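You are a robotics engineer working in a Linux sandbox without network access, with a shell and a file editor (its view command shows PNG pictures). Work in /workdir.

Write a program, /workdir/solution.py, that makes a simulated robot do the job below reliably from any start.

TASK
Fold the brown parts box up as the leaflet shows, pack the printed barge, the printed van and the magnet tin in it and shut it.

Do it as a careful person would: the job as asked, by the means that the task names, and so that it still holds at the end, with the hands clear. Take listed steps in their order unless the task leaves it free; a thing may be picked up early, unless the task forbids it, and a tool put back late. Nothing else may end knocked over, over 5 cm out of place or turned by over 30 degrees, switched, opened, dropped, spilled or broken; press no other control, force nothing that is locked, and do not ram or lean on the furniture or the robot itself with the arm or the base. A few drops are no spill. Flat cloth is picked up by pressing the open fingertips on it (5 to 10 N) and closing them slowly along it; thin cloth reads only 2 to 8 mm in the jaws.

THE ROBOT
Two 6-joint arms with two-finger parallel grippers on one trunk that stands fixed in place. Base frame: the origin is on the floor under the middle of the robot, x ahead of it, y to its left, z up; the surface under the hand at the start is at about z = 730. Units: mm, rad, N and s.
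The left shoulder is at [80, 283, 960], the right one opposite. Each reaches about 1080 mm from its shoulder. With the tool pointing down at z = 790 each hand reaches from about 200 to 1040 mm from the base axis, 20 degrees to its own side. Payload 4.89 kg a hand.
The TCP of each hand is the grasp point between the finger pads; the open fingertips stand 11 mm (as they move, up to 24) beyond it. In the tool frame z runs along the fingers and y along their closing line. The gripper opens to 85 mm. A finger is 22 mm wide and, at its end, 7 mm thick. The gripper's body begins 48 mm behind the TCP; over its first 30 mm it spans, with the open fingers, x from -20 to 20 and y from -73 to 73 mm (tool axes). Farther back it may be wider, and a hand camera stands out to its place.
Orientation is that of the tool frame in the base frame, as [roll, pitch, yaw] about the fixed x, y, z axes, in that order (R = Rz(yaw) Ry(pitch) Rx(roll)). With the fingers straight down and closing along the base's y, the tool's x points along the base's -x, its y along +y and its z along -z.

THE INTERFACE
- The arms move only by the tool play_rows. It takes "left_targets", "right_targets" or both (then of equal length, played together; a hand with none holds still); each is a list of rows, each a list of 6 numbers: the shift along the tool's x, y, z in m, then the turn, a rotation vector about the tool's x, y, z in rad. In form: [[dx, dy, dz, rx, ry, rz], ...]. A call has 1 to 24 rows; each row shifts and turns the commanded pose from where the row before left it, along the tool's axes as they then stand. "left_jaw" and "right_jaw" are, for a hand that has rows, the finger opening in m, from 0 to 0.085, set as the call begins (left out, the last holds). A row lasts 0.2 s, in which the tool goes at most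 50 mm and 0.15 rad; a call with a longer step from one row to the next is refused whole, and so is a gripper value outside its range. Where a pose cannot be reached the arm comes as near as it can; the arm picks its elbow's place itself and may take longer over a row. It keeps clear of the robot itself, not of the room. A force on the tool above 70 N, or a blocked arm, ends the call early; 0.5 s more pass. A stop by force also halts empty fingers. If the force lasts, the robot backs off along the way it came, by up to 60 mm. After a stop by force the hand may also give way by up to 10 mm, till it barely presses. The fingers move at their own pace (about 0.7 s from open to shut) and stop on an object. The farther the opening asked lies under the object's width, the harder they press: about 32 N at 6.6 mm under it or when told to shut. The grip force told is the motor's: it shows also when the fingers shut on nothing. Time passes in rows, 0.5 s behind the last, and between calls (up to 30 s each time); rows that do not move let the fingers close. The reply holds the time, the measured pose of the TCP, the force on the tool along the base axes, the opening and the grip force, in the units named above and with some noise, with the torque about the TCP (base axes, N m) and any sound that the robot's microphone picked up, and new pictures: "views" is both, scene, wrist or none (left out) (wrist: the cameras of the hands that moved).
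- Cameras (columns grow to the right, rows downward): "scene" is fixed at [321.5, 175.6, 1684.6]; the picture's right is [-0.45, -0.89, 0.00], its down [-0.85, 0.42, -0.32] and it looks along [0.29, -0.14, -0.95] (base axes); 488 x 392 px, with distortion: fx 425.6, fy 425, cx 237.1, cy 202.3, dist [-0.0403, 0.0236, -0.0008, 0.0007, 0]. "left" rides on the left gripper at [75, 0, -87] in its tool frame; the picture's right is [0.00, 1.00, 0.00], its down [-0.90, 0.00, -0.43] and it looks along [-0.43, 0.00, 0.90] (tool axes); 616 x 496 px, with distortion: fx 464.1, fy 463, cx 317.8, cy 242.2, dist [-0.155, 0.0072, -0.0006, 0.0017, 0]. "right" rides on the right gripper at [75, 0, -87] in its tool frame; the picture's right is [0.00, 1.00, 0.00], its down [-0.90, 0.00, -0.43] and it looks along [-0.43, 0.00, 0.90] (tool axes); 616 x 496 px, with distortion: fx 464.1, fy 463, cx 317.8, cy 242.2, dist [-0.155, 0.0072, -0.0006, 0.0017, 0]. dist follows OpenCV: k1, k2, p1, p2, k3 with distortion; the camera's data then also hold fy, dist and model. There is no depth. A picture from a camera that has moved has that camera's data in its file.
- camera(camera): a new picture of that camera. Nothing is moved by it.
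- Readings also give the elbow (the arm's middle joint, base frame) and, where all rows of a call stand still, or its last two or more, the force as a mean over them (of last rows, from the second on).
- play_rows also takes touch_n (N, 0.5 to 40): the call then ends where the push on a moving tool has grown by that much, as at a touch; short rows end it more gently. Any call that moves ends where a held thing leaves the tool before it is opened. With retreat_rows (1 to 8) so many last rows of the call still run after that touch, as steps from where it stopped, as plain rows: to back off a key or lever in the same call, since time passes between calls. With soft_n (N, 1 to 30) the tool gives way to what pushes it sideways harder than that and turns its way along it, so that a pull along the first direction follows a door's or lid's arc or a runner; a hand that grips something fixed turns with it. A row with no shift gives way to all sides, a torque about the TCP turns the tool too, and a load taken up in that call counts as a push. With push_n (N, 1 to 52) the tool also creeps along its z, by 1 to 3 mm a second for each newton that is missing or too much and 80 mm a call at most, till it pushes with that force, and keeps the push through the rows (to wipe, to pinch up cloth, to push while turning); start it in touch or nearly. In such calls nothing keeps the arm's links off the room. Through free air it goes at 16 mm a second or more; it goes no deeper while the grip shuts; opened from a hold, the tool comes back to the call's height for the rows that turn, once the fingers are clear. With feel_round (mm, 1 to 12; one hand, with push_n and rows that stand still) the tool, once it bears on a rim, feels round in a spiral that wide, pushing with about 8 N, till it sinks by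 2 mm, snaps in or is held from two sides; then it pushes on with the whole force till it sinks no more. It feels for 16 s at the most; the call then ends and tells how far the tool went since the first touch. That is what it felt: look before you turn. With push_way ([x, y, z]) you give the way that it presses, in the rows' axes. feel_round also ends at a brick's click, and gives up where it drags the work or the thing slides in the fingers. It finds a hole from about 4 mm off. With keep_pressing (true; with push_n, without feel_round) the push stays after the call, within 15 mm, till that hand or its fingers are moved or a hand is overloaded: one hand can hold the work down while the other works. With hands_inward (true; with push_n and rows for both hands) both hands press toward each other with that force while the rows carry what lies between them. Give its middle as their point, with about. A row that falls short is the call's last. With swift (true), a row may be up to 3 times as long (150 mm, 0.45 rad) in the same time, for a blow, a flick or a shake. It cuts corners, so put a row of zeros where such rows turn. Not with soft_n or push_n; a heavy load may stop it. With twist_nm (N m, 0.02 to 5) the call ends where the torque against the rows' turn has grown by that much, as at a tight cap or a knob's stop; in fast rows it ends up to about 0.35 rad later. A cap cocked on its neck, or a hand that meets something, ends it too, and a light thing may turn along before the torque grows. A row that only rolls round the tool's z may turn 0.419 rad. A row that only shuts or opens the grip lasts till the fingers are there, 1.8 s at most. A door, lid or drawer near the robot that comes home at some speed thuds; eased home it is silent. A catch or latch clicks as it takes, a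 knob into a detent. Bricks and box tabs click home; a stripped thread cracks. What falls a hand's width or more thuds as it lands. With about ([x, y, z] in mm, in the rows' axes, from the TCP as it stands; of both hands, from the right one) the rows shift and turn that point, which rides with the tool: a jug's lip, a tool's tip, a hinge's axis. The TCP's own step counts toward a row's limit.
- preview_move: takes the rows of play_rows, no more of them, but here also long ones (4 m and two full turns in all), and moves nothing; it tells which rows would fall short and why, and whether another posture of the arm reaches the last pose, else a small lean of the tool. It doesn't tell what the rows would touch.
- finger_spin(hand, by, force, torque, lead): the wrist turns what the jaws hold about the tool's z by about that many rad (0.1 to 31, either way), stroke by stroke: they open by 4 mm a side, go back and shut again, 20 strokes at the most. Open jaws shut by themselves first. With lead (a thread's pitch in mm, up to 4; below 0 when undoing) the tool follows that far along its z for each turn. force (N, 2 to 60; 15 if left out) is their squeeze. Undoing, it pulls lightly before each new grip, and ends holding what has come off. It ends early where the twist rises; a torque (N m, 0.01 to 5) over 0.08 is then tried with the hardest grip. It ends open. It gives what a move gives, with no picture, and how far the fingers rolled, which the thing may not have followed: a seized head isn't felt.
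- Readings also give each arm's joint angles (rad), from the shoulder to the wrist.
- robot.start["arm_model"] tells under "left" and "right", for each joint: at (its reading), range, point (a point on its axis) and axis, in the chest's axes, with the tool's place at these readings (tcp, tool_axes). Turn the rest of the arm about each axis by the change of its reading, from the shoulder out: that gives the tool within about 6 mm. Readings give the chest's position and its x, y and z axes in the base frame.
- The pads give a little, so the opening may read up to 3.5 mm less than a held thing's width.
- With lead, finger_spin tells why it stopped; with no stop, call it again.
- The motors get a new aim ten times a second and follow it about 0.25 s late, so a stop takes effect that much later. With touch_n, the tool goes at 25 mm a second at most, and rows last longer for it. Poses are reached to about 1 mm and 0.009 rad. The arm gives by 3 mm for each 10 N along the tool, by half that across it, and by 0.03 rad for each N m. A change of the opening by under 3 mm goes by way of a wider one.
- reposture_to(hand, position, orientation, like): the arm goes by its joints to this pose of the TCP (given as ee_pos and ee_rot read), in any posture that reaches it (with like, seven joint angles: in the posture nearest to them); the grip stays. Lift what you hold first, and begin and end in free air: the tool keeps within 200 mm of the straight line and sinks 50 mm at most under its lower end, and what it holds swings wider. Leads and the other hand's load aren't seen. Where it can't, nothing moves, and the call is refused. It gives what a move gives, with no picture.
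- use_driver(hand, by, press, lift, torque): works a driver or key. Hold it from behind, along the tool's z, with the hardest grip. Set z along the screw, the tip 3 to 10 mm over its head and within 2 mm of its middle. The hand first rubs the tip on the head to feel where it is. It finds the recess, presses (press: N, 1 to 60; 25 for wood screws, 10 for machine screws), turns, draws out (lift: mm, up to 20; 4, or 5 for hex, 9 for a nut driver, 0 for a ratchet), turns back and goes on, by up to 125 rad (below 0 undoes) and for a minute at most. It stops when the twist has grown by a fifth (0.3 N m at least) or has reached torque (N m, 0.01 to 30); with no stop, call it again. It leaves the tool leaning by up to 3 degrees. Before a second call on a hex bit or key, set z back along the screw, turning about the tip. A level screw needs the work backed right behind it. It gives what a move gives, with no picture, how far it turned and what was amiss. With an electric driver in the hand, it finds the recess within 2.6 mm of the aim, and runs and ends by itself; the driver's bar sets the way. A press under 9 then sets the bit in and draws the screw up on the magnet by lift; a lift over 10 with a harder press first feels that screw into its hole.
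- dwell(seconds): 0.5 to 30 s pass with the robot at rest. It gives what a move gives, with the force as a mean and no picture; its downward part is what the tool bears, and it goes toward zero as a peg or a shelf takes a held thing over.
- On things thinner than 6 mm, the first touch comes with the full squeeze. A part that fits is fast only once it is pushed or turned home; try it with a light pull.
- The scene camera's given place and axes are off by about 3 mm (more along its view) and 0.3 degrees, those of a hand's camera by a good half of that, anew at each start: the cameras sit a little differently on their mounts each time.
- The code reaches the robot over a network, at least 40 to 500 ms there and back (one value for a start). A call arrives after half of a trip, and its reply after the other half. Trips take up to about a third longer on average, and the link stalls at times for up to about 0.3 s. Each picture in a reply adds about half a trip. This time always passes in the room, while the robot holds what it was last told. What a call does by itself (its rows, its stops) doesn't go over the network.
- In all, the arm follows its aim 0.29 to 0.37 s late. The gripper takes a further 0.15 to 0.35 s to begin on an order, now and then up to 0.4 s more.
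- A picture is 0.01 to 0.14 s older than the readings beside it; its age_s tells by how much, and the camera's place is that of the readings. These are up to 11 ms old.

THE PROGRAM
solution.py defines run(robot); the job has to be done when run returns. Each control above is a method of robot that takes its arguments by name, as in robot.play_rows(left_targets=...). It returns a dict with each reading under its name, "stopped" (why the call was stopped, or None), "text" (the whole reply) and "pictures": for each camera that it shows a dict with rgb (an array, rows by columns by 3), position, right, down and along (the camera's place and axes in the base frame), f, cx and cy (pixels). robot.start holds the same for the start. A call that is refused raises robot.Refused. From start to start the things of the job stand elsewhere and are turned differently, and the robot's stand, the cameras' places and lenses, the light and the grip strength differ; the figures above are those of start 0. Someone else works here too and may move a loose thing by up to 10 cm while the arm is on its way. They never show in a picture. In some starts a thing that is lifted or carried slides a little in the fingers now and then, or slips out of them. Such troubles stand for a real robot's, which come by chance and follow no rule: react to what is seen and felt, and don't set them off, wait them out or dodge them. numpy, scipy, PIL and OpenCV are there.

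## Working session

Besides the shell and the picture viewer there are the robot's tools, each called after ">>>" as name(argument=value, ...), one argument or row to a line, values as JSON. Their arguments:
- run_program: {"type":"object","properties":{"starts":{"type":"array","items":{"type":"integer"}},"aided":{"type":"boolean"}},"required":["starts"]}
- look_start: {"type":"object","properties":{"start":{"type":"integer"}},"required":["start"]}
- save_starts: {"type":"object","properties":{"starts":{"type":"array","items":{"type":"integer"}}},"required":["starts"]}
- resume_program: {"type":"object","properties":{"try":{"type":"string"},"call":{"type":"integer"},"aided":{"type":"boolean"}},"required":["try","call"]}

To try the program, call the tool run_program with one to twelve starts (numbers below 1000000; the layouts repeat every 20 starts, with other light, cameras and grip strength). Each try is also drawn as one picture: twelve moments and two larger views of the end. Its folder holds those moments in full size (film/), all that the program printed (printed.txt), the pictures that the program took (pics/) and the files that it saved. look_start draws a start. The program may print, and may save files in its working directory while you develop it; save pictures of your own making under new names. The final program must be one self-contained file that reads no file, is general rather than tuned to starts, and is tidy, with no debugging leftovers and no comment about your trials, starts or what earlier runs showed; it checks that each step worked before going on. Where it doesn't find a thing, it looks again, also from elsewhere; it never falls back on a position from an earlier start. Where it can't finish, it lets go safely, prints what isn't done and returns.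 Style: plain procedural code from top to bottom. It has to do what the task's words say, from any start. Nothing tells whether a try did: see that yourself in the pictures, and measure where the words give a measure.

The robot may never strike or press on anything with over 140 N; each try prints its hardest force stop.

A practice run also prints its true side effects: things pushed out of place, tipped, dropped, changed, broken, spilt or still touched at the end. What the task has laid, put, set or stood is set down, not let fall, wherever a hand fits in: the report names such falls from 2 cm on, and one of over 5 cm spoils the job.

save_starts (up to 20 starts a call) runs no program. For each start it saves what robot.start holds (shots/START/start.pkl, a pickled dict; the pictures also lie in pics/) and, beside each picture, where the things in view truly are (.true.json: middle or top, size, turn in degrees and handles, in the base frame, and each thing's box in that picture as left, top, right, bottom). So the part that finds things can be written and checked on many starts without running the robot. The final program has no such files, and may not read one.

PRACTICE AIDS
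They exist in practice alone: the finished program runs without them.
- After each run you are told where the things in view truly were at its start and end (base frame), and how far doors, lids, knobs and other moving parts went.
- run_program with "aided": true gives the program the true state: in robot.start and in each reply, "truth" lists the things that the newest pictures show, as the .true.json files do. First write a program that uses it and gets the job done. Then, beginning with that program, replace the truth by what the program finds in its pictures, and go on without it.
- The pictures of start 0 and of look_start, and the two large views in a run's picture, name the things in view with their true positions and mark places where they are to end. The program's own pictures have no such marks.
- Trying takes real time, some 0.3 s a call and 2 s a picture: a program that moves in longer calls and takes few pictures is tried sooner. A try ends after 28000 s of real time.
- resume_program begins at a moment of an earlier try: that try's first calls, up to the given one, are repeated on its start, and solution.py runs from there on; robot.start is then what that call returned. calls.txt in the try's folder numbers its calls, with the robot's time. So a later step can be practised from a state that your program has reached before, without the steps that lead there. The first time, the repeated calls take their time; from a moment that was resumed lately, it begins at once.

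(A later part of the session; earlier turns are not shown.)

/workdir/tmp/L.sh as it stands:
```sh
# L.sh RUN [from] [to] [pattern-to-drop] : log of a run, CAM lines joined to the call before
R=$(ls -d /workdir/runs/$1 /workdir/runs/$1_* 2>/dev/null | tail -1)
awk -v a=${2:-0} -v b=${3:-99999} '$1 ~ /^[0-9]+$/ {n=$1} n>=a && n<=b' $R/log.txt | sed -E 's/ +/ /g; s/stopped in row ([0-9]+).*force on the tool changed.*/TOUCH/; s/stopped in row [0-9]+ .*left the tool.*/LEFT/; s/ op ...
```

>>> run_program(
  starts=[38,28,31,37,30,26,25,21],
  aided=true,
)

```text
start 38: the program ran to its end; ended at 487 s after 154 calls; force stops 2, the hardest at 76 N; side effects: order box is still touched; picture: runs/042_start38/film.png
truly, at the start (base frame, mm): brown parts box middle [600.0, 47.0, 731.0], turned 127.0 degrees; printed barge middle [402.0, 156.0, 739.0], turned -113.0 degrees; brown parts box inside top [599.0, 46.0, 733.0], turned 127.0 degrees; printed van middle [821.0, 76.0, 739.0], turned 130.0 degrees; magnet tin middle [940.0, 43.0, 738.0], turned -134.0 degrees; parts box leaflet middle [886.0, 314.0, 863.0], turned -45.0 degrees; brown parts box right front ear middle [607.0, 183.0, 731.0], turned to -0.0 degrees (shut 90.0, open 0.0); brown parts box left back ear middle [595.0, -86.0, 731.0], turned to 0.0 degrees (shut 90.0, open 0.0); brown parts box left side middle [662.0, -36.0, 731.0], turned to -0.0 degrees (shut 90.0, open 0.0); brown parts box left lid wing middle [523.0, -127.0, 731.0], turned to 0.0 degrees (shut 90.0, open 0.0); brown parts box inner wall middle [709.0, 129.0, 731.0], turned to 0.0 degrees (shut 90.0, open 0.0); brown parts box wall top middle [688.0, 113.0, 731.0], turned to -0.0 degrees (shut 90.0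, open 0.0); brown parts box right side middle [538.0, 131.0, 731.0], turned to -0.0 degrees (shut 90.0, open 0.0); brown parts box left front ear middle [732.0, 16.0, 731.0], turned to -0.0 degrees (shut 90.0, open 0.0); brown parts box front wall middle [667.0, 98.0, 731.0], turned to -0.0 degrees (shut 90.0, open 0.0); yellow tray middle [976.0, -262.0, 742.0], turned -45.0 degrees
truly, at the end (base frame, mm): brown parts box middle [572.0, 21.0, 731.0], turned 126.0 degrees; printed barge middle [402.0, 156.0, 739.0], turned -113.0 degrees; brown parts box inside top [571.0, 20.0, 733.0], turned 126.0 degrees; printed van middle [821.0, 76.0, 739.0], turned 130.0 degrees; magnet tin middle [940.0, 43.0, 738.0], turned -134.0 degrees; brown parts box inner wall middle [634.0, 66.0, 794.0], turned to 10.6 degrees (shut 90.0, open 0.0); brown parts box wall top middle [643.0, 72.0, 771.0], turned to 51.4 degrees (shut 90.0, open 0.0); brown parts box right back ear middle [491.0, 30.0, 754.0], turned to 86.4 degrees (shut 90.0, open 0.0); brown parts box left back ear middle [558.0, -60.0, 754.0], turned to 87.1 degrees (shut 90.0, open 0.0); brown parts box back wall middle [504.0, -29.0, 732.0], turned to 0.2 degrees (shut 90.0, open 0.0); brown parts box front wall middle [633.0, 65.0, 750.0], turned to 53.5 degrees (shut 90.0, open 0.0); brown parts box right side middle [524.0, 86.0, 754.0], turned to 90.5 degrees (shut 90.0, open 0.0); brown parts box left side middle [621.0, -45.0, 754.0], turned to 89.9 degrees (shut 90.0, open 0.0); brown parts box right front ear middle [588.0, 97.0, 754.0], turned to 90.6 degrees (shut 90.0, open 0.0); brown parts box left front ear middle [650.0, 12.0, 754.0], turned to 92.6 degrees (shut 90.0, open 0.0); brown parts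 box lid middle [441.0, -76.0, 731.0], turned to -0.5 degrees (shut 90.0, open 0.0)
truly, parts that move: brown parts box right front ear turns from 90 (shut) to 0 (open) degrees: -0 at the start, -52.9 to 164.7 on the way, 90.6 at the end; brown parts box left back ear turns from 90 (shut) to 0 (open) degrees: 0 at the start, -54.6 to 162 on the way, 87.1 at the end; brown parts box left side turns from 90 (shut) to 0 (open) degrees: -0 at the start, -0 to 153.3 on the way, 89.9 at the end; brown parts box left lid wing turns from 90 (shut) to 0 (open) degrees: 0 at the start, 0 to 0 on the way, -0 at the end; brown parts box inner wall turns from 90 (shut) to 0 (open) degrees: 0 at the start, 0 to 24.2 on the way, 10.6 at the end; brown parts box wall top turns from 90 (shut) to 0 (open) degrees: -0 at the start, -0 to 92.7 on the way, 51.4 at the end; brown parts box right side turns from 90 (shut) to 0 (open) degrees: -0 at the start, -0 to 152.8 on the way, 90.5 at the end; brown parts box left front ear turns from 90 (shut) to 0 (open) degrees: -0 at the start, -54.6 to 159.1 on the way, 92.6 at the end
fold_front: stopped in row 9 (left hand): the force on the tool passed its limit at 76 N (the readings are from after the stop); the commanded pose is now the measured one
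fold_front: INJECTED
and: poses + poses[-1:] * rest}, stride, **options)
  File "solution.py", line 831, in play
    raise Trouble(stopped)
<run_path>.Trouble: stopped in row 9 (right hand): the force on the tool passed its limit at 70 N (the readings are from after the stop); the commanded pose is now the measured one

start 28: the program ran to its end; ended at 562 s after 192 calls; force stops 0; side effects: none; picture: runs/042_start28/film.png
truly, at the start (base frame, mm): brown parts box middle [626.0, -57.0, 731.0], turned -31.0 degrees; printed barge middle [440.0, 83.0, 739.0], turned -97.0 degrees; brown parts box inside top [627.0, -55.0, 733.0], turned -31.0 degrees; printed van middle [789.0, -259.0, 739.0], turned -179.0 degrees; magnet tin middle [808.0, -132.0, 738.0], turned -107.0 degrees; brown parts box right front ear middle [671.0, -185.0, 731.0], turned to -0.0 degrees (shut 90.0, open 0.0); brown parts box left lid wing middle [631.0, 133.0, 731.0], turned to 0.0 degrees (shut 90.0, open 0.0); brown parts box left back ear middle [580.0, 68.0, 731.0], turned to 0.0 degrees (shut 90.0, open 0.0); brown parts box inner wall middle [557.0, -173.0, 731.0], turned to 0.0 degrees (shut 90.0, open 0.0); brown parts box wall top middle [570.0, -151.0, 731.0], turned to -0.0 degrees (shut 90.0, open 0.0); brown parts box left side middle [537.0, -3.0, 731.0], turned to 0.0 degrees (shut 90.0, open 0.0); brown parts box front wall middle [583.0, -129.0, 731.0], turned to -0.0 degrees (shut 90.0, open 0.0); brown parts box lid middle [710.0, 83.0, 731.0], turned to -0.0 degrees (shut 90.0, open 0.0); brown parts box back wall middle [670.0, 15.0, 731.0], turned to -0.0 degrees (shut 90.0, open 0.0); brown parts box right side middle [716.0,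 -110.0, 731.0], turned to 0.0 degrees (shut 90.0, open 0.0); brown parts box lid flap middle [749.0, 147.0, 731.0], turned to 0.0 degrees (shut 90.0, open 0.0)
truly, at the end (base frame, mm): brown parts box middle [640.0, -45.0, 731.0], turned -32.0 degrees; printed barge middle [440.0, 83.0, 739.0], turned -97.0 degrees; brown parts box inside top [641.0, -44.0, 733.0], turned -32.0 degrees; printed van middle [789.0, -259.0, 739.0], turned -179.0 degrees; magnet tin middle [808.0, -132.0, 738.0], turned -107.0 degrees; brown parts box right back ear middle [719.0, -25.0, 754.0], turned to 88.3 degrees (shut 90.0, open 0.0); brown parts box right side middle [709.0, -89.0, 754.0], turned to 89.3 degrees (shut 90.0, open 0.0); brown parts box left back ear middle [624.0, 34.0, 754.0], turned to 88.7 degrees (shut 90.0, open 0.0); brown parts box right front ear middle [653.0, -125.0, 754.0], turned to 86.0 degrees (shut 90.0, open 0.0); brown parts box left side middle [571.0, -2.0, 754.0], turned to 90.5 degrees (shut 90.0, open 0.0); brown parts box left front ear middle [563.0, -68.0, 754.0], turned to 87.3 degrees (shut 90.0, open 0.0); brown parts box back wall middle [685.0, 26.0, 732.0], turned to 0.1 degrees (shut 90.0, open 0.0); brown parts box front wall middle [595.0, -116.0, 734.0], turned to 7.4 degrees (shut 90.0, open 0.0); brown parts box inner wall middle [570.0, -156.0, 752.0], turned to 28.4 degrees (shut 90.0, open 0.0); brown parts box wall top middle [581.0, -138.0, 738.0], turned to 2.9 degrees (shut 90.0, open 0.0); brown parts box lid middle [727.0, 93.0, 732.0], turned to -0.1 degrees (shut 90.0, open 0.0)
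truly, parts that move: brown parts box right front ear turns from 90 (shut) to 0 (open) degrees: -0 at the start, -41.6 to 159.9 on the way, 86 at the end; brown parts box left lid wing turns from 90 (shut) to 0 (open) degrees: 0 at the start, 0 to 0 on the way, 0 at the end; brown parts box left back ear turns from 90 (shut) to 0 (open) degrees: 0 at the start, -48.7 to 165.7 on the way, 88.7 at the end; brown parts box inner wall turns from 90 (shut) to 0 (open) degrees: 0 at the start, 0 to 113 on the way, 28.4 at the end; brown parts box wall top turns from 90 (shut) to 0 (open) degrees: -0 at the start, -1 to 16.5 on the way, 2.9 at the end; brown parts box left side turns from 90 (shut) to 0 (open) degrees: 0 at the start, 0 to 151.7 on the way, 90.5 at the end; brown parts box front wall turns from 90 (shut) to 0 (open) degrees: -0 at the start, -0.2 to 48 on the way, 7.4 at the end; brown parts box lid turns from 90 (shut) to 0 (open) degrees: -0 at the start, -0.2 to -0 on the way, -0.1 at the end
fold_front: the front wall did not stay folded
fold_front: the front wall did not stay folded
guments)
  File "solution.py", line 1835, in fold_front
    confirm(['front wall'], (0, 10), slack=7)
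    ~~~~~~~^^^^^^^^^^^^^^^^^^^^^^^^^^^^^^^^^^
  File "solution.py", line 1064, in confirm
    raise Trouble(f'the {name} did not stay folded')
<run_path>.Trouble: the front wall did not stay folded

start 31: the program ran to its end; ended at 522 s after 181 calls; force stops 1, the hardest at 73 N; side effects: none; picture: runs/042_start31/film.png
truly, at the start (base frame, mm): brown parts box middle [629.0, 71.0, 731.0], turned -70.0 degrees; printed barge middle [549.0, 279.0, 739.0], turned -166.0 degrees; brown parts box inside top [631.0, 72.0, 733.0], turned -70.0 degrees; printed van middle [761.0, -141.0, 739.0], turned 179.0 degrees; magnet tin middle [927.0, -118.0, 738.0], turned -22.0 degrees; brown parts box left back ear middle [673.0, 197.0, 731.0], turned to 0.0 degrees (shut 90.0, open 0.0); brown parts box left side middle [594.0, 169.0, 731.0], turned to 0.0 degrees (shut 90.0, open 0.0); brown parts box left lid wing middle [754.0, 215.0, 731.0], turned to 0.0 degrees (shut 90.0, open 0.0); brown parts box back wall middle [709.0, 100.0, 731.0], turned to -0.0 degrees (shut 90.0, open 0.0); parts box leaflet middle [919.0, 303.0, 863.0], turned -47.0 degrees; brown parts box right front ear middle [583.0, -56.0, 731.0], turned to -0.0 degrees (shut 90.0, open 0.0); brown parts box left front ear middle [513.0, 140.0, 731.0], turned to -0.0 degrees (shut 90.0, open 0.0); brown parts box lid middle [783.0, 126.0, 731.0], turned to -0.0 degrees (shut 90.0, open 0.0); brown parts box lid flap middle [853.0, 152.0, 731.0], turned to 0.0 degrees (shut 90.0, open 0.0); brown parts box right side middle [665.0, -27.0, 731.0], turned to 0.0 degrees (shut 90.0, open 0.0); brown parts box inner wall middle [502.0, 26.0, 731.0], turned to 0.0 degrees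 (shut 90.0, open 0.0)
truly, at the end (base frame, mm): brown parts box middle [629.0, 57.0, 731.0], turned -70.0 degrees; printed barge middle [476.0, 236.0, 739.0], turned -169.0 degrees; brown parts box inside top [631.0, 57.0, 733.0], turned -70.0 degrees; printed van middle [761.0, -141.0, 739.0], turned 179.0 degrees; magnet tin middle [927.0, -118.0, 738.0], turned -22.0 degrees; brown parts box right back ear middle [706.0, 25.0, 753.0], turned to 83.2 degrees (shut 90.0, open 0.0); brown parts box right side middle [657.0, -19.0, 754.0], turned to 91.6 degrees (shut 90.0, open 0.0); brown parts box left back ear middle [665.0, 129.0, 753.0], turned to 90.0 degrees (shut 90.0, open 0.0); brown parts box right front ear middle [591.0, -13.0, 753.0], turned to 87.0 degrees (shut 90.0, open 0.0); brown parts box left side middle [601.0, 133.0, 754.0], turned to 91.7 degrees (shut 90.0, open 0.0); brown parts box left front ear middle [556.0, 86.0, 753.0], turned to 89.4 degrees (shut 90.0, open 0.0); brown parts box back wall middle [708.0, 86.0, 732.0], turned to 0.1 degrees (shut 90.0, open 0.0); brown parts box inner wall middle [514.0, 15.0, 761.0], turned to 50.9 degrees (shut 90.0, open 0.0); brown parts box front wall middle [550.0, 28.0, 735.0], turned to 10.1 degrees (shut 90.0, open 0.0); brown parts box wall top middle [526.0, 19.0, 740.0], turned to 3.5 degrees (shut 90.0, open 0.0); brown parts box lid middle [782.0, 113.0, 732.0], turned to -0.1 degrees (shut 90.0, open 0.0)
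truly, parts that move: brown parts box left back ear turns from 90 (shut) to 0 (open) degrees: 0 at the start, -57.9 to 167.7 on the way, 90 at the end; brown parts box left side turns from 90 (shut) to 0 (open) degrees: 0 at the start, 0 to 154.3 on the way, 91.7 at the end; brown parts box left lid wing turns from 90 (shut) to 0 (open) degrees: 0 at the start, 0 to 0 on the way, 0 at the end; brown parts box back wall turns from 90 (shut) to 0 (open) degrees: -0 at the start, -0 to 0.3 on the way, 0.1 at the end; brown parts box right front ear turns from 90 (shut) to 0 (open) degrees: -0 at the start, -58 to 162.5 on the way, 87 at the end; brown parts box left front ear turns from 90 (shut) to 0 (open) degrees: -0 at the start, -57.9 to 166.6 on the way, 89.4 at the end; brown parts box lid turns from 90 (shut) to 0 (open) degrees: -0 at the start, -0.2 to -0 on the way, -0.1 at the end; brown parts box lid flap turns from 90 (shut) to 0 (open) degrees: 0 at the start, 0 to 0 on the way, -0 at the end
fold_front: stopped in row 9 (right hand): the force on the tool passed its limit at 73 N (the readings are from after the stop); the commanded pose is now the measured one
fold_front: the front wall did not stay folded
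guments)
  File "solution.py", line 1835, in fold_front
    confirm(['front wall'], (0, 10), slack=7)
    ~~~~~~~^^^^^^^^^^^^^^^^^^^^^^^^^^^^^^^^^^
  File "solution.py", line 1064, in confirm
    raise Trouble(f'the {name} did not stay folded')
<run_path>.Trouble: the front wall did not stay folded

start 37: the program ran to its end; ended at 642 s after 189 calls; force stops 2, the hardest at 77 N; side effects: none; picture: runs/042_start37/film.png
truly, at the start (base frame, mm): brown parts box middle [555.0, -34.0, 731.0], turned -37.0 degrees; printed barge middle [416.0, 135.0, 739.0], turned -168.0 degrees; brown parts box inside top [556.0, -32.0, 733.0], turned -37.0 degrees; printed van middle [740.0, -65.0, 739.0], turned -167.0 degrees; magnet tin middle [818.0, 21.0, 738.0], turned -101.0 degrees; parts box leaflet middle [873.0, 267.0, 863.0], turned -48.0 degrees; brown parts box right front ear middle [585.0, -166.0, 731.0], turned to -0.0 degrees (shut 90.0, open 0.0); brown parts box right side middle [638.0, -97.0, 731.0], turned to 0.0 degrees (shut 90.0, open 0.0); brown parts box lid flap middle [700.0, 155.0, 731.0], turned to 0.0 degrees (shut 90.0, open 0.0); brown parts box left lid wing middle [582.0, 155.0, 731.0], turned to 0.0 degrees (shut 90.0, open 0.0); brown parts box right back ear middle [689.0, -30.0, 731.0], turned to 0.0 degrees (shut 90.0, open 0.0); brown parts box lid middle [654.0, 96.0, 731.0], turned to -0.0 degrees (shut 90.0, open 0.0); brown parts box front wall middle [504.0, -101.0, 731.0], turned to -0.0 degrees (shut 90.0, open 0.0); brown parts box wall top middle [489.0, -121.0, 731.0], turned to -0.0 degrees (shut 90.0, open 0.0); brown parts box inner wall middle [473.0, -142.0, 731.0], turned to -0.0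 degrees (shut 90.0, open 0.0); brown parts box right lid wing middle [730.0, 41.0, 731.0], turned to 0.0 degrees (shut 90.0, open 0.0)
truly, at the end (base frame, mm): brown parts box middle [606.0, 30.0, 731.0], turned -38.0 degrees; printed barge middle [416.0, 135.0, 739.0], turned -168.0 degrees; brown parts box inside top [607.0, 31.0, 733.0], turned -38.0 degrees; printed van middle [796.0, -82.0, 739.0], turned -166.0 degrees; magnet tin middle [818.0, 21.0, 738.0], turned -101.0 degrees; brown parts box inner wall middle [556.0, -34.0, 792.0], turned to 63.9 degrees (shut 90.0, open 0.0); brown parts box wall top middle [550.0, -41.0, 770.0], turned to 4.4 degrees (shut 90.0, open 0.0); brown parts box right back ear middle [688.0, 41.0, 755.0], turned to 87.4 degrees (shut 90.0, open 0.0); brown parts box left back ear middle [599.0, 110.0, 753.0], turned to 88.4 degrees (shut 90.0, open 0.0); brown parts box back wall middle [658.0, 96.0, 732.0], turned to 0.6 degrees (shut 90.0, open 0.0); brown parts box front wall middle [559.0, -29.0, 750.0], turned to 53.0 degrees (shut 90.0, open 0.0); brown parts box right front ear middle [613.0, -50.0, 755.0], turned to 90.0 degrees (shut 90.0, open 0.0); brown parts box left front ear middle [529.0, 17.0, 753.0], turned to 89.8 degrees (shut 90.0, open 0.0); brown parts box lid middle [708.0, 158.0, 733.0], turned to 0.4 degrees (shut 90.0, open 0.0); brown parts box left side middle [543.0, 80.0, 754.0], turned to 91.1 degrees (shut 90.0, open 0.0); brown parts box right side middle [671.0, -22.0, 754.0], turned to 87.0 degrees (shut 90.0, open 0.0)
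truly, parts that move: brown parts box right front ear turns from 90 (shut) to 0 (open) degrees: -0 at the start, -28.8 to 163.9 on the way, 90 at the end; brown parts box right side turns from 90 (shut) to 0 (open) degrees: 0 at the start, 0 to 146.8 on the way, 87 at the end; brown parts box lid flap turns from 90 (shut) to 0 (open) degrees: 0 at the start, 0 to 0 on the way, 0 at the end; brown parts box left lid wing turns from 90 (shut) to 0 (open) degrees: 0 at the start, 0 to 0 on the way, 0 at the end; brown parts box right back ear turns from 90 (shut) to 0 (open) degrees: 0 at the start, -28.8 to 162.2 on the way, 87.4 at the end; brown parts box lid turns from 90 (shut) to 0 (open) degrees: -0 at the start, -0.3 to 0.4 on the way, 0.4 at the end; brown parts box front wall turns from 90 (shut) to 0 (open) degrees: -0 at the start, -0.2 to 92.7 on the way, 53 at the end; brown parts box wall top turns from 90 (shut) to 0 (open) degrees: -0 at the start, -0 to 15.2 on the way, 4.4 at the end
fold_side: the van slipped out of the fingers
fold_front: stopped in row 9 (right hand): the force on the tool passed its limit at 73 N (the readings are from after the stop); the commanded pose is now the measured one
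fold_front: stopped in row 5 (right hand): the force on the tool passed its limit at 77 N (the readings are from after the stop); the commanded pose is now the measured one
and: poses + poses[-1:] * rest}, stride, **options)
  File "solution.py", line 831, in play
    raise Trouble(stopped)
<run_path>.Trouble: stopped in row 5 (right hand): the force on the tool passed its limit at 77 N (the readings are from after the stop); the commanded pose is now the measured one

start 30: the program ran to its end; ended at 484 s after 158 calls; force stops 1, the hardest at 78 N; side effects: none; picture: runs/042_start30/film.png
truly, at the start (base frame, mm): brown parts box middle [593.0, 105.0, 731.0], turned 13.0 degrees; printed barge middle [396.0, 168.0, 739.0], turned -114.0 degrees; brown parts box inside top [593.0, 106.0, 733.0], turned 13.0 degrees; printed van middle [754.0, -138.0, 739.0], turned 134.0 degrees; magnet tin middle [766.0, -24.0, 738.0], turned 137.0 degrees; brown parts box inner wall middle [624.0, -28.0, 731.0], turned to 0.0 degrees (shut 90.0, open 0.0); brown parts box wall top middle [619.0, -3.0, 731.0], turned to -0.0 degrees (shut 90.0, open 0.0); brown parts box front wall middle [613.0, 22.0, 731.0], turned to -0.0 degrees (shut 90.0, open 0.0); brown parts box left front ear middle [512.0, -4.0, 731.0], turned to -0.0 degrees (shut 90.0, open 0.0); brown parts box right front ear middle [715.0, 44.0, 731.0], turned to -0.0 degrees (shut 90.0, open 0.0); brown parts box right lid wing middle [647.0, 287.0, 731.0], turned to 0.0 degrees (shut 90.0, open 0.0); parts box leaflet middle [857.0, 328.0, 863.0], turned -49.0 degrees; brown parts box lid middle [556.0, 264.0, 731.0], turned to -0.0 degrees (shut 90.0, open 0.0); brown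 parts box right back ear middle [676.0, 210.0, 731.0], turned to 0.0 degrees (shut 90.0, open 0.0); brown parts box lid flap middle [539.0, 336.0, 731.0], turned to 0.0 degrees (shut 90.0, open 0.0); brown parts box back wall middle [574.0, 187.0, 731.0], turned to -0.0 degrees (shut 90.0, open 0.0)
truly, at the end (base frame, mm): brown parts box middle [599.0, 127.0, 731.0], turned 13.0 degrees; printed barge middle [396.0, 168.0, 739.0], turned -114.0 degrees; brown parts box inside top [598.0, 128.0, 733.0], turned 13.0 degrees; printed van middle [754.0, -138.0, 739.0], turned 134.0 degrees; magnet tin middle [766.0, -24.0, 738.0], turned 137.0 degrees; brown parts box inner wall middle [617.0, 52.0, 789.0], turned to 80.4 degrees (shut 90.0, open 0.0); brown parts box wall top middle [620.0, 39.0, 770.0], turned to 1.5 degrees (shut 90.0, open 0.0); brown parts box right back ear middle [639.0, 198.0, 754.0], turned to 87.5 degrees (shut 90.0, open 0.0); brown parts box left back ear middle [531.0, 172.0, 753.0], turned to 87.5 degrees (shut 90.0, open 0.0); brown parts box back wall middle [579.0, 209.0, 732.0], turned to 0.1 degrees (shut 90.0, open 0.0); brown parts box front wall middle [616.0, 54.0, 750.0], turned to 53.3 degrees (shut 90.0, open 0.0); brown parts box right front ear middle [664.0, 82.0, 754.0], turned to 88.9 degrees (shut 90.0, open 0.0); brown parts box left front ear middle [561.0, 58.0, 753.0], turned to 89.1 degrees (shut 90.0, open 0.0); brown parts box lid middle [561.0, 286.0, 732.0], turned to -0.2 degrees (shut 90.0, open 0.0); brown parts box right side middle [678.0, 146.0, 754.0], turned to 90.3 degrees (shut 90.0, open 0.0); brown parts box left side middle [520.0, 108.0, 754.0], turned to 91.2 degrees (shut 90.0, open 0.0)
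truly, parts that move: brown parts box inner wall turns from 90 (shut) to 0 (open) degrees: 0 at the start, 0 to 141 on the way, 80.4 at the end; brown parts box wall top turns from 90 (shut) to 0 (open) degrees: -0 at the start, -0 to 13.4 on the way, 1.5 at the end; brown parts box front wall turns from 90 (shut) to 0 (open) degrees: -0 at the start, -0 to 92.7 on the way, 53.3 at the end; brown parts box left front ear turns from 90 (shut) to 0 (open) degrees: -0 at the start, -61.1 to 165.3 on the way, 89.1 at the end; brown parts box right front ear turns from 90 (shut) to 0 (open) degrees: -0 at the start, -52.6 to 164.2 on the way, 88.9 at the end; brown parts box right lid wing turns from 90 (shut) to 0 (open) degrees: 0 at the start, 0 to 0 on the way, -0 at the end; brown parts box lid turns from 90 (shut) to 0 (open) degrees: -0 at the start, -0.2 to -0 on the way, -0.2 at the end; brown parts box right back ear turns from 90 (shut) to 0 (open) degrees: 0 at the start, -52.5 to 163 on the way, 87.5 at the end
fold_front: INJECTED
fold_front: stopped in row 7 (right hand): the force on the tool passed its limit at 78 N (the readings are from after the stop); the commanded pose is now the measured one
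and: poses + poses[-1:] * rest}, stride, **options)
  File "solution.py", line 831, in play
    raise Trouble(stopped)
<run_path>.Trouble: stopped in row 7 (right hand): the force on the tool passed its limit at 78 N (the readings are from after the stop); the commanded pose is now the measured one

start 26: the program ran to its end; ended at 475 s after 160 calls; force stops 2, the hardest at 78 N; side effects: none; picture: runs/042_start26/film.png
truly, at the start (base frame, mm): brown parts box middle [600.0, -71.0, 731.0], turned -22.0 degrees; printed barge middle [479.0, 138.0, 739.0], turned 132.0 degrees; brown parts box inside top [601.0, -69.0, 733.0], turned -22.0 degrees; printed van middle [800.0, -114.0, 739.0], turned -150.0 degrees; magnet tin middle [759.0, -343.0, 738.0], turned -76.0 degrees; brown parts box left lid wing middle [576.0, 118.0, 731.0], turned to 0.0 degrees (shut 90.0, open 0.0); brown parts box left back ear middle [536.0, 46.0, 731.0], turned to 0.0 degrees (shut 90.0, open 0.0); brown parts box lid middle [662.0, 80.0, 731.0], turned to -0.0 degrees (shut 90.0, open 0.0); brown parts box lid flap middle [690.0, 149.0, 731.0], turned to 0.0 degrees (shut 90.0, open 0.0); brown parts box back wall middle [632.0, 7.0, 731.0], turned to -0.0 degrees (shut 90.0, open 0.0); brown parts box left side middle [504.0, -31.0, 731.0], turned to 0.0 degrees (shut 90.0, open 0.0); brown parts box inner wall middle [549.0, -196.0, 731.0], turned to 0.0 degrees (shut 90.0, open 0.0); brown parts box wall top middle [559.0, -173.0, 731.0], turned to -0.0 degrees (shut 90.0, open 0.0); brown parts box front wall middle [568.0, -149.0, 731.0], turned to -0.0 degrees (shut 90.0, open 0.0); brown parts box right lid wing middle [749.0, 48.0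, 731.0], turned to 0.0 degrees (shut 90.0, open 0.0); parts box leaflet middle [860.0, 228.0, 863.0], turned -46.0 degrees
truly, at the end (base frame, mm): brown parts box middle [617.0, -81.0, 731.0], turned -22.0 degrees; printed barge middle [479.0, 138.0, 739.0], turned 132.0 degrees; brown parts box inside top [618.0, -80.0, 733.0], turned -22.0 degrees; printed van middle [800.0, -114.0, 739.0], turned -150.0 degrees; magnet tin middle [759.0, -343.0, 738.0], turned -76.0 degrees; brown parts box inner wall middle [590.0, -150.0, 791.0], turned to 29.9 degrees (shut 90.0, open 0.0); brown parts box wall top middle [584.0, -164.0, 771.0], turned to 46.7 degrees (shut 90.0, open 0.0); brown parts box right back ear middle [691.0, -47.0, 754.0], turned to 87.3 degrees (shut 90.0, open 0.0); brown parts box left back ear middle [587.0, -6.0, 753.0], turned to 89.1 degrees (shut 90.0, open 0.0); brown parts box back wall middle [648.0, -3.0, 732.0], turned to 0.1 degrees (shut 90.0, open 0.0); brown parts box front wall middle [589.0, -152.0, 749.0], turned to 52.3 degrees (shut 90.0, open 0.0); brown parts box right front ear middle [645.0, -156.0, 755.0], turned to 89.1 degrees (shut 90.0, open 0.0); brown parts box left front ear middle [546.0, -117.0, 753.0], turned to 88.3 degrees (shut 90.0, open 0.0); brown parts box lid middle [677.0, 70.0, 732.0], turned to -0.2 degrees (shut 90.0, open 0.0); brown parts box left side middle [542.0, -52.0, 754.0], turned to 91.3 degrees (shut 90.0, open 0.0); brown parts box right side middle [693.0, -111.0, 754.0], turned to 89.0 degrees (shut 90.0, open 0.0)
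truly, parts that move: brown parts box left lid wing turns from 90 (shut) to 0 (open) degrees: 0 at the start, 0 to 0 on the way, 0 at the end; brown parts box left back ear turns from 90 (shut) to 0 (open) degrees: 0 at the start, -60.2 to 167.2 on the way, 89.1 at the end; brown parts box lid turns from 90 (shut) to 0 (open) degrees: -0 at the start, -0.3 to -0 on the way, -0.2 at the end; brown parts box lid flap turns from 90 (shut) to 0 (open) degrees: 0 at the start, 0 to 0 on the way, 0 at the end; brown parts box back wall turns from 90 (shut) to 0 (open) degrees: -0 at the start, -0 to 0.9 on the way, 0.1 at the end; brown parts box left side turns from 90 (shut) to 0 (open) degrees: 0 at the start, 0 to 155 on the way, 91.3 at the end; brown parts box inner wall turns from 90 (shut) to 0 (open) degrees: 0 at the start, 0 to 107.3 on the way, 29.9 at the end; brown parts box wall top turns from 90 (shut) to 0 (open) degrees: -0 at the start, -0 to 78.2 on the way, 46.7 at the end
fold_front: stopped in row 9 (right hand): the force on the tool passed its limit at 75 N (the readings are from after the stop); the commanded pose is now the measured one
fold_front: stopped in row 9 (right hand): the force on the tool passed its limit at 78 N (the readings are from after the stop); the commanded pose is now the measured one
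and: poses + poses[-1:] * rest}, stride, **options)
  File "solution.py", line 831, in play
    raise Trouble(stopped)
<run_path>.Trouble: stopped in row 9 (right hand): the force on the tool passed its limit at 78 N (the readings are from after the stop); the commanded pose is now the measured one

start 25: the program ran to its end; ended at 467 s after 171 calls; force stops 1, the hardest at 75 N; side effects: none; picture: runs/042_start25/film.png
truly, at the start (base frame, mm): brown parts box middle [593.0, 63.0, 731.0], turned -80.0 degrees; printed barge middle [465.0, 215.0, 739.0], turned -133.0 degrees; brown parts box inside top [594.0, 64.0, 733.0], turned -80.0 degrees; printed van middle [744.0, -90.0, 739.0], turned 139.0 degrees; magnet tin middle [872.0, -106.0, 738.0], turned 98.0 degrees; brown parts box right side middle [610.0, -39.0, 731.0], turned to 0.0 degrees (shut 90.0, open 0.0); brown parts box left back ear middle [658.0, 180.0, 731.0], turned to 0.0 degrees (shut 90.0, open 0.0); brown parts box right front ear middle [524.0, -54.0, 731.0], turned to -0.0 degrees (shut 90.0, open 0.0); parts box leaflet middle [856.0, 361.0, 863.0], turned -48.0 degrees; brown parts box left lid wing middle [741.0, 183.0, 731.0], turned to 0.0 degrees (shut 90.0, open 0.0); brown parts box left side middle [576.0, 166.0, 731.0], turned to 0.0 degrees (shut 90.0, open 0.0); brown parts box right back ear middle [692.0, -25.0, 731.0], turned to 0.0 degrees (shut 90.0, open 0.0); brown parts box back wall middle [676.0, 77.0, 731.0], turned to -0.0 degrees (shut 90.0, open 0.0); brown parts box lid middle [754.0, 90.0, 731.0], turned to -0.0 degrees (shut 90.0, open 0.0); brown parts box left front ear middle [490.0, 152.0, 731.0], turned to -0.0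 degrees (shut 90.0, open 0.0); brown parts box right lid wing middle [772.0, -2.0, 731.0], turned to 0.0 degrees (shut 90.0, open 0.0)
truly, at the end (base frame, mm): brown parts box middle [604.0, 63.0, 731.0], turned -81.0 degrees; printed barge middle [465.0, 215.0, 739.0], turned -133.0 degrees; brown parts box inside top [606.0, 64.0, 733.0], turned -81.0 degrees; printed van middle [744.0, -90.0, 739.0], turned 139.0 degrees; brown parts box left back ear middle [652.0, 128.0, 753.0], turned to 90.1 degrees (shut 90.0, open 0.0); brown parts box inner wall middle [505.0, 47.0, 782.0], turned to 62.0 degrees (shut 90.0, open 0.0); brown parts box back wall middle [687.0, 77.0, 732.0], turned to 0.1 degrees (shut 90.0, open 0.0); brown parts box right front ear middle [554.0, 2.0, 753.0], turned to 87.5 degrees (shut 90.0, open 0.0); brown parts box left front ear middle [537.0, 105.0, 753.0], turned to 88.0 degrees (shut 90.0, open 0.0); brown parts box right side middle [617.0, -16.0, 754.0], turned to 91.3 degrees (shut 90.0, open 0.0); brown parts box left side middle [591.0, 143.0, 754.0], turned to 91.8 degrees (shut 90.0, open 0.0); brown parts box right back ear middle [672.0, 18.0, 753.0], turned to 85.9 degrees (shut 90.0, open 0.0); brown parts box front wall middle [524.0, 50.0, 744.0], turned to 32.1 degrees (shut 90.0, open 0.0); brown parts box wall top middle [503.0, 47.0, 758.0], turned to 7.3 degrees (shut 90.0, open 0.0); brown parts box lid middle [765.0, 90.0, 732.0], turned to -0.1 degrees (shut 90.0, open 0.0); brown parts box left lid wing middle [753.0, 183.0, 732.0], turned to -0.0 degrees (shut 90.0, open 0.0)
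truly, parts that move: brown parts box right side turns from 90 (shut) to 0 (open) degrees: 0 at the start, 0 to 153.3 on the way, 91.3 at the end; brown parts box left back ear turns from 90 (shut) to 0 (open) degrees: 0 at the start, -63.5 to 168.9 on the way, 90.1 at the end; brown parts box right front ear turns from 90 (shut) to 0 (open) degrees: -0 at the start, -54.6 to 161.1 on the way, 87.5 at the end; brown parts box left lid wing turns from 90 (shut) to 0 (open) degrees: 0 at the start, 0 to 0 on the way, -0 at the end; brown parts box left side turns from 90 (shut) to 0 (open) degrees: 0 at the start, 0 to 156 on the way, 91.8 at the end; brown parts box right back ear turns from 90 (shut) to 0 (open) degrees: 0 at the start, -54.5 to 161.2 on the way, 85.9 at the end; brown parts box back wall turns from 90 (shut) to 0 (open) degrees: -0 at the start, -0 to 0.3 on the way, 0.1 at the end; brown parts box lid turns from 90 (shut) to 0 (open) degrees: -0 at the start, -0.2 to -0 on the way, -0.1 at the end
fold_front: stopped in row 9 (right hand): the force on the tool passed its limit at 75 N (the readings are from after the stop); the commanded pose is now the measured one
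fold_front: INJECTED
ll last):
  File "solution.py", line 1774, in go
    persevere(*job[1:]); checkpoint('j%d'%i)
    ~~~~~~~~~^^^^^^^^^^
  File "solution.py", line 1668, in persevere
    return action(*arguments)
  File "solution.py", line 1813, in fold_front
    raise Trouble('INJECTED')
<run_path>.Trouble: INJECTED

start 21: the program ran to its end; ended at 540 s after 183 calls; force stops 1, the hardest at 76 N; side effects: none; picture: runs/042_start21/film.png
truly, at the start (base frame, mm): brown parts box middle [558.0, -9.0, 731.0], turned -46.0 degrees; printed barge middle [360.0, 94.0, 739.0], turned 172.0 degrees; brown parts box inside top [559.0, -7.0, 733.0], turned -46.0 degrees; printed van middle [674.0, -198.0, 739.0], turned -97.0 degrees; magnet tin middle [844.0, -260.0, 738.0], turned -115.0 degrees; brown parts box right front ear middle [568.0, -144.0, 731.0], turned to -0.0 degrees (shut 90.0, open 0.0); brown parts box left back ear middle [546.0, 124.0, 731.0], turned to 0.0 degrees (shut 90.0, open 0.0); brown parts box left lid wing middle [613.0, 174.0, 731.0], turned to 0.0 degrees (shut 90.0, open 0.0); brown parts box left side middle [486.0, 66.0, 731.0], turned to 0.0 degrees (shut 90.0, open 0.0); brown parts box back wall middle [619.0, 50.0, 731.0], turned to -0.0 degrees (shut 90.0, open 0.0); brown parts box lid middle [676.0, 105.0, 731.0], turned to -0.0 degrees (shut 90.0, open 0.0); brown parts box inner wall middle [460.0, -103.0, 731.0], turned to 0.0 degrees (shut 90.0, open 0.0); brown parts box right side middle [630.0, -83.0, 731.0], turned to 0.0 degrees (shut 90.0, open 0.0); brown parts box wall top middle [479.0, -85.0, 731.0], turned to -0.0 degrees (shut 90.0, open 0.0); brown parts box lid flap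 middle [729.0, 157.0, 731.0], turned to 0.0 degrees (shut 90.0, open 0.0); brown parts box left front ear middle [423.0, 6.0, 731.0], turned to -0.0 degrees (shut 90.0, open 0.0)
truly, at the end (base frame, mm): brown parts box middle [556.0, -24.0, 732.0], turned -46.0 degrees; printed barge middle [360.0, 94.0, 739.0], turned 172.0 degrees; brown parts box inside top [557.0, -22.0, 733.0], turned -46.0 degrees; printed van middle [674.0, -198.0, 739.0], turned -97.0 degrees; magnet tin middle [844.0, -260.0, 738.0], turned -115.0 degrees; brown parts box right back ear middle [638.0, -22.0, 753.0], turned to 85.8 degrees (shut 90.0, open 0.0); brown parts box left back ear middle [559.0, 57.0, 754.0], turned to 89.4 degrees (shut 90.0, open 0.0); brown parts box right side middle [612.0, -82.0, 754.0], turned to 91.4 degrees (shut 90.0, open 0.0); brown parts box left side middle [499.0, 35.0, 754.0], turned to 90.1 degrees (shut 90.0, open 0.0); brown parts box right front ear middle [549.0, -103.0, 753.0], turned to 86.4 degrees (shut 90.0, open 0.0); brown parts box left front ear middle [477.0, -26.0, 754.0], turned to 90.0 degrees (shut 90.0, open 0.0); brown parts box back wall middle [617.0, 35.0, 732.0], turned to 0.1 degrees (shut 90.0, open 0.0); brown parts box inner wall middle [467.0, -109.0, 761.0], turned to 49.4 degrees (shut 90.0, open 0.0); brown parts box front wall middle [495.0, -82.0, 735.0], turned to 9.7 degrees (shut 90.0, open 0.0); brown parts box lid middle [674.0, 90.0, 732.0], turned to -0.1 degrees (shut 90.0, open 0.0); brown parts box wall top middle [477.0, -99.0, 740.0], turned to 3.9 degrees (shut 90.0, open 0.0)
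truly, parts that move: brown parts box right front ear turns from 90 (shut) to 0 (open) degrees: -0 at the start, -56.1 to 160.7 on the way, 86.4 at the end; brown parts box left back ear turns from 90 (shut) to 0 (open) degrees: 0 at the start, -46.1 to 166.6 on the way, 89.4 at the end; brown parts box left lid wing turns from 90 (shut) to 0 (open) degrees: 0 at the start, 0 to 0 on the way, 0 at the end; brown parts box left side turns from 90 (shut) to 0 (open) degrees: 0 at the start, 0 to 151 on the way, 90.1 at the end; brown parts box back wall turns from 90 (shut) to 0 (open) degrees: -0 at the start, -0 to 0.3 on the way, 0.1 at the end; brown parts box lid turns from 90 (shut) to 0 (open) degrees: -0 at the start, -0.2 to -0 on the way, -0.1 at the end; brown parts box inner wall turns from 90 (shut) to 0 (open) degrees: 0 at the start, 0 to 107.9 on the way, 49.4 at the end; brown parts box right side turns from 90 (shut) to 0 (open) degrees: 0 at the start, 0 to 153.8 on the way, 91.4 at the end
fold_front: stopped in row 9 (right hand): the force on the tool passed its limit at 76 N (the readings are from after the stop); the commanded pose is now the measured one
fold_front: the front wall did not stay folded
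guments)
  File "solution.py", line 1835, in fold_front
    confirm(['front wall'], (0, 10), slack=7)
    ~~~~~~~^^^^^^^^^^^^^^^^^^^^^^^^^^^^^^^^^^
  File "solution.py", line 1064, in confirm
    raise Trouble(f'the {name} did not stay folded')
<run_path>.Trouble: the front wall did not stay folded
```

```bash
cd /workdir; export DROP='((l|r)be|(l|r)s)=[0-9-]+ ?'; for r in 38 28 31 30 26; do echo "=== $r"; a=$(grep "CHECKPOINT j2" runs/042_start$r/log.txt | awk '{print $5}'); sh tmp/L.sh 042_start$r $a $((a+80)) | grep -E "^[0-9]+ (fold_front|lift_edge.*\|)|!!" | sed -E 's/<fold_front//; s/fold_front //; s/stopped in row ([0-9]+).*at ([0-9]+) N.*/STOP row \1 \2/' | cut -c1-115 | head -16; done
```

```text
=== 38
111 lift_edge l [ 1.2 -177. 67.6] F[-0.4 -0.4 -0.4] | iw=6 lfe=86 rfe=89 wt=21
114 l [ -1.3 -112.3 90.5] F[-0.3 -2. -0.3] 
115 l [ -0.7 -78.5 91.4] F[-0.4 -2.1 3. ] | fw=59 iw=16 lfe=87 rfe=89 wt=57
117 l [ -1. -64.5 75.4] F[ 0.7 -2.7 2.1] | fw=58 iw=16 lfe=87 rfe=89 wt=91
119 l [ -1.6 -51.3 71.8] F[ 0.9 -6.8 11.5] | fw=67 iw=18 lfe=121 rfe=112 wt=92
121 l [ -1.5 -40.5 70.8] F[ 1.6 -8.3 15.2] | fw=69 iw=24 lfe=127 rfe=116 wt=88
123 l [ -2.5 -37. 70.6] F[1.5 1.9 7.4] STOP row 9 76
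!! fold_front: STOP row 9 76
141 l [ 0.8 -78.2 67.1] F[ 0.2 -7.5 -2. ] | bw=4 fw=91 iw=10 lfe=90 rfe=90 wt=51
143 l [ 0.4 -71.6 76.1] F[ 4.8 -23.4 5.7] | bw=8 fw=92 iw=10 lfe=114 rfe=114 wt=51
145 l [ -1. -65.1 75.5] F[ 1.5 -48.1 17.3] | bw=6 fw=93 iw=10 lfe=156 rfe=156 wt=51
147 l [ -1.8 -60.1 76.5] F[ 0.7 -61.6 22.9] | bw=7 fw=93 iw=10 lfe=156 rfe=157 wt=51
149 l [ -2.7 -45.1 51.8] F[ -2.7 -49.8 30.2] | fw=93 iw=10 lfe=157 rfe=157 wt=51
151 l [ -2.4 -44.8 44.7] F[ -3.8 -32.8 20. ] | fw=93 iw=10 lfe=156 rfe=156 wt=51
153 l [ -1.7 -36.8 44.5] F[ 0.5 -44.6 17.2] 
!! fold_front: INJECTED
=== 28
121 lift_edge r [ 0.5 -171.8 66.8] F[ 0.4 -0.1 0.9] | iw=27 lfe=87 rfe=86 wt=4
124 r [ 0.2 -109.3 93.7] F[ 0.1 -2.9 0.9] 
125 r [ 0.1 -80.7 93.5] F[ 1.4 -2.1 1.9] | fw=48 iw=67 lfe=87 rfe=86 wt=16
127 r [ 0.4 -65.5 77.4] F[ 1.1 -2.3 2.6] | fw=48 iw=99 lfe=87 rfe=86 wt=16
129 r [ 0.1 -50.1 70.8] F[ 1. -3. 6.8] | fw=37 iw=113 lfe=88 rfe=88 wt=14
131 r [ -0. -38. 64.9] F[-0.8 0.1 0.6] | fw=23 iw=60 lfe=87 rfe=86 wt=4
133 r [ -0.2 -27.6 38.9] F[-0.6 -0.2 0.2] | fw=23 iw=60 lfe=87 rfe=86 wt=4
135 r [ 0.4 -107.8 27.4] F[-0.9 -2.2 9.9] 
137 r [ 0.4 -107.8 27.4] F[-1.4 -2.9 9.6] 
138 r [ -0.6 -89.3 31.6] F[ 0.5 -0. 0.2] | fw=7 iw=30 lfe=87 rfe=86 wt=3
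!! fold_front: the front wall did not stay folded
167 lift_edge r [ 0.3 -191. 29.2] F[ 0.5 -0.5 -0.3] | fw=8 iw=37 lfe=87 rfe=86 wt=3
170 r [ 1.3 -113.3 92.1] F[-0.3 -0.5 0.4] 
171 r [ 0.8 -81. 91.2] F[ 0.2 -0.6 -0.8] | fw=13 iw=43 lfe=87 rfe=86 wt=5
173 r [ 0.9 -65.5 74.5] F[-0.1 -0.4 0.2] | fw=13 iw=43 lfe=87 rfe=86 wt=5
175 r [ 1.1 -49.4 67.3] F[-0.5 -0.4 -0.8] | fw=13 iw=43 lfe=87 rfe=86 wt=5
=== 31
119 lift_edge r [ -0.4 -175.5 67.9] F[ 0.7 -1. 0.7] | iw=25 lfe=89 rfe=87 wt=4
122 r [ 0.4 -112.6 91.1] F[-1.1 -1.8 -0.1] 
123 r [ 0.4 -78.8 92. ] F[ 1.2 -2.3 3.3] | fw=55 iw=64 lfe=89 rfe=88 wt=17
125 r [ -0.4 -65.1 75.7] F[ 0.5 -1.3 2.3] | fw=56 iw=96 lfe=89 rfe=88 wt=17
127 r [ -0.6 -49.3 71.2] F[-0.9 -4.9 11.2] | fw=58 iw=106 lfe=89 rfe=103 wt=16
129 r [ -0.4 -39.5 70.5] F[ 1.3 -6.6 16. ] | fw=61 iw=106 lfe=89 rfe=117 wt=16
131 r [ -0.4 -28.2 69.6] F[-0.5 -1.9 6.6] STOP row 9 73
!! fold_front: STOP row 9 73
156 lift_edge r [ -0.3 -190.9 29.6] F[-0.3 0.3 0.1] | fw=32 iw=62 lfe=89 rfe=88 wt=5
159 r [ 0.1 -113.2 91.4] F[ 0.7 -0.2 -0.4] 
160 r [ 0.7 -80.2 90.1] F[-0.6 -1. 1. ] | fw=48 iw=84 lfe=89 rfe=88 wt=10
162 r [ 0.5 -65.5 74.9] F[-0.5 -1.7 1.8] | fw=48 iw=107 lfe=89 rfe=88 wt=13
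164 r [ -0.5 -50.1 71.6] F[ 1.3 -5.8 13.2] | fw=51 iw=110 lfe=97 rfe=97 wt=13
166 r [ -0.6 -40.1 70.7] F[ 0.9 -8.6 16.6] | fw=58 iw=109 lfe=128 rfe=129 wt=13
168 r [ -0.1 -27.8 35.4] F[ 0.1 0.2 -0.1] | fw=32 iw=64 lfe=89 rfe=88 wt=5
170 r [ 0.3 -104.1 26.8] F[ 1.6 8.7 10.6] 
=== 30
113 lift_edge r [ -0.8 -176.7 66.4] F[ 0.2 -0.4 0.3] | iw=27 lfe=89 rfe=88
116 r [ -0.5 -112.5 92.8] F[ 1.4 -1.9 -1.7] 
117 r [ -0. -80.2 92.9] F[ 1. -2. 2.7] | fw=61 iw=62 lfe=89 rfe=88 wt=13
119 r [ -0. -64.4 76.6] F[ 1.1 -1.2 4. ] | fw=66 iw=96 lfe=89 rfe=89 wt=12
121 r [ 0.1 -47.4 71.1] F[ 0.1 -0.5 6.5] | fw=76 iw=113 lfe=89 rfe=89 wt=12
123 r [ 0.5 -36.9 67.2] F[-0.1 -0.5 6.3] | fw=76 iw=113 lfe=89 rfe=89 wt=11
125 r [ 0.3 -25.7 37.9] F[1. 2.4 1.6] | fw=89 iw=136 lfe=90 rfe=90 wt=9
127 r [ -0.8 -29.1 34.2] F[ 3.8 11.4 -1. ] | fw=91 iw=141 lfe=90 rfe=90 wt=10
129 r [ 0.2 -21.4 37.9] F[ 0.1 1.2 -0.9] 
!! fold_front: INJECTED
147 r [ 2.7 -78.5 67.9] F[-0.1 -1.3 -0.6] | fw=87 iw=80 lfe=90 rfe=90
149 r [ 2.4 -70.5 74.6] F[ -1. -13.1 1.8] | bw=2 fw=92 iw=80 lfe=110 rfe=110 wt=1
151 r [ 4.9 -63.7 71.8] F[ -0.7 -38.3 14.4] | bw=2 fw=93 iw=80 lfe=151 rfe=151 wt=6
153 r [ 5.5 -55.8 71.8] F[ 1.5 -46.7 19.3] | bw=2 fw=93 iw=80 lfe=153 rfe=154 wt=8
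155 r [ 7. -49. 70.4] F[-2.2 -0.2 2.2] STOP row 7 78
!! fold_front: STOP row 7 78
=== 26
119 lift_edge r [ -0.2 -175.1 67.9] F[ 0.9 -0.8 0.5] | iw=26 lfe=88 rfe=89 wt=3
122 r [ 0.3 -113.3 91.8] F[-0.2 -2.3 -0.5] 
123 r [ 0.4 -80.5 91.8] F[ 0.9 -1.1 2.3] | fw=54 iw=66 lfe=89 rfe=89 wt=16
125 r [ 0.9 -65.4 76.9] F[ 0.2 -1.4 3. ] | fw=57 iw=96 lfe=89 rfe=89 wt=16
127 r [ 0.7 -51.3 71.1] F[-2.3 -6.5 11.7] | fw=59 iw=107 lfe=89 rfe=101 wt=15
129 r [ 0.9 -39.5 70.1] F[ 0.6 -6.2 15.7] | fw=64 iw=107 lfe=89 rfe=113 wt=15
131 r [ 1.7 -30.9 69. ] F[-1.9 -1.3 8.2] STOP row 9 75
!! fold_front: STOP row 9 75
149 r [ -1.1 -78.1 67.6] F[-1.4 -1.9 -0.2] | fw=81 iw=61 lfe=89 rfe=89 wt=4
151 r [ -0.9 -67.1 74.1] F[ 0.7 -6.7 0.7] | fw=91 iw=61 lfe=90 rfe=90 wt=5
153 r [ 0.3 -57.8 74. ] F[ -0.5 -35.1 22.1] | fw=93 iw=61 lfe=151 rfe=152 wt=18
155 r [ 0.6 -39.9 73.2] F[ -0.1 -11.9 23.6] | fw=92 iw=19 lfe=144 rfe=150 wt=73
157 r [ 2.1 -31.5 72.6] F[-2.4 -2.5 8. ] STOP row 9 78
!! fold_front: STOP row 9 78
```

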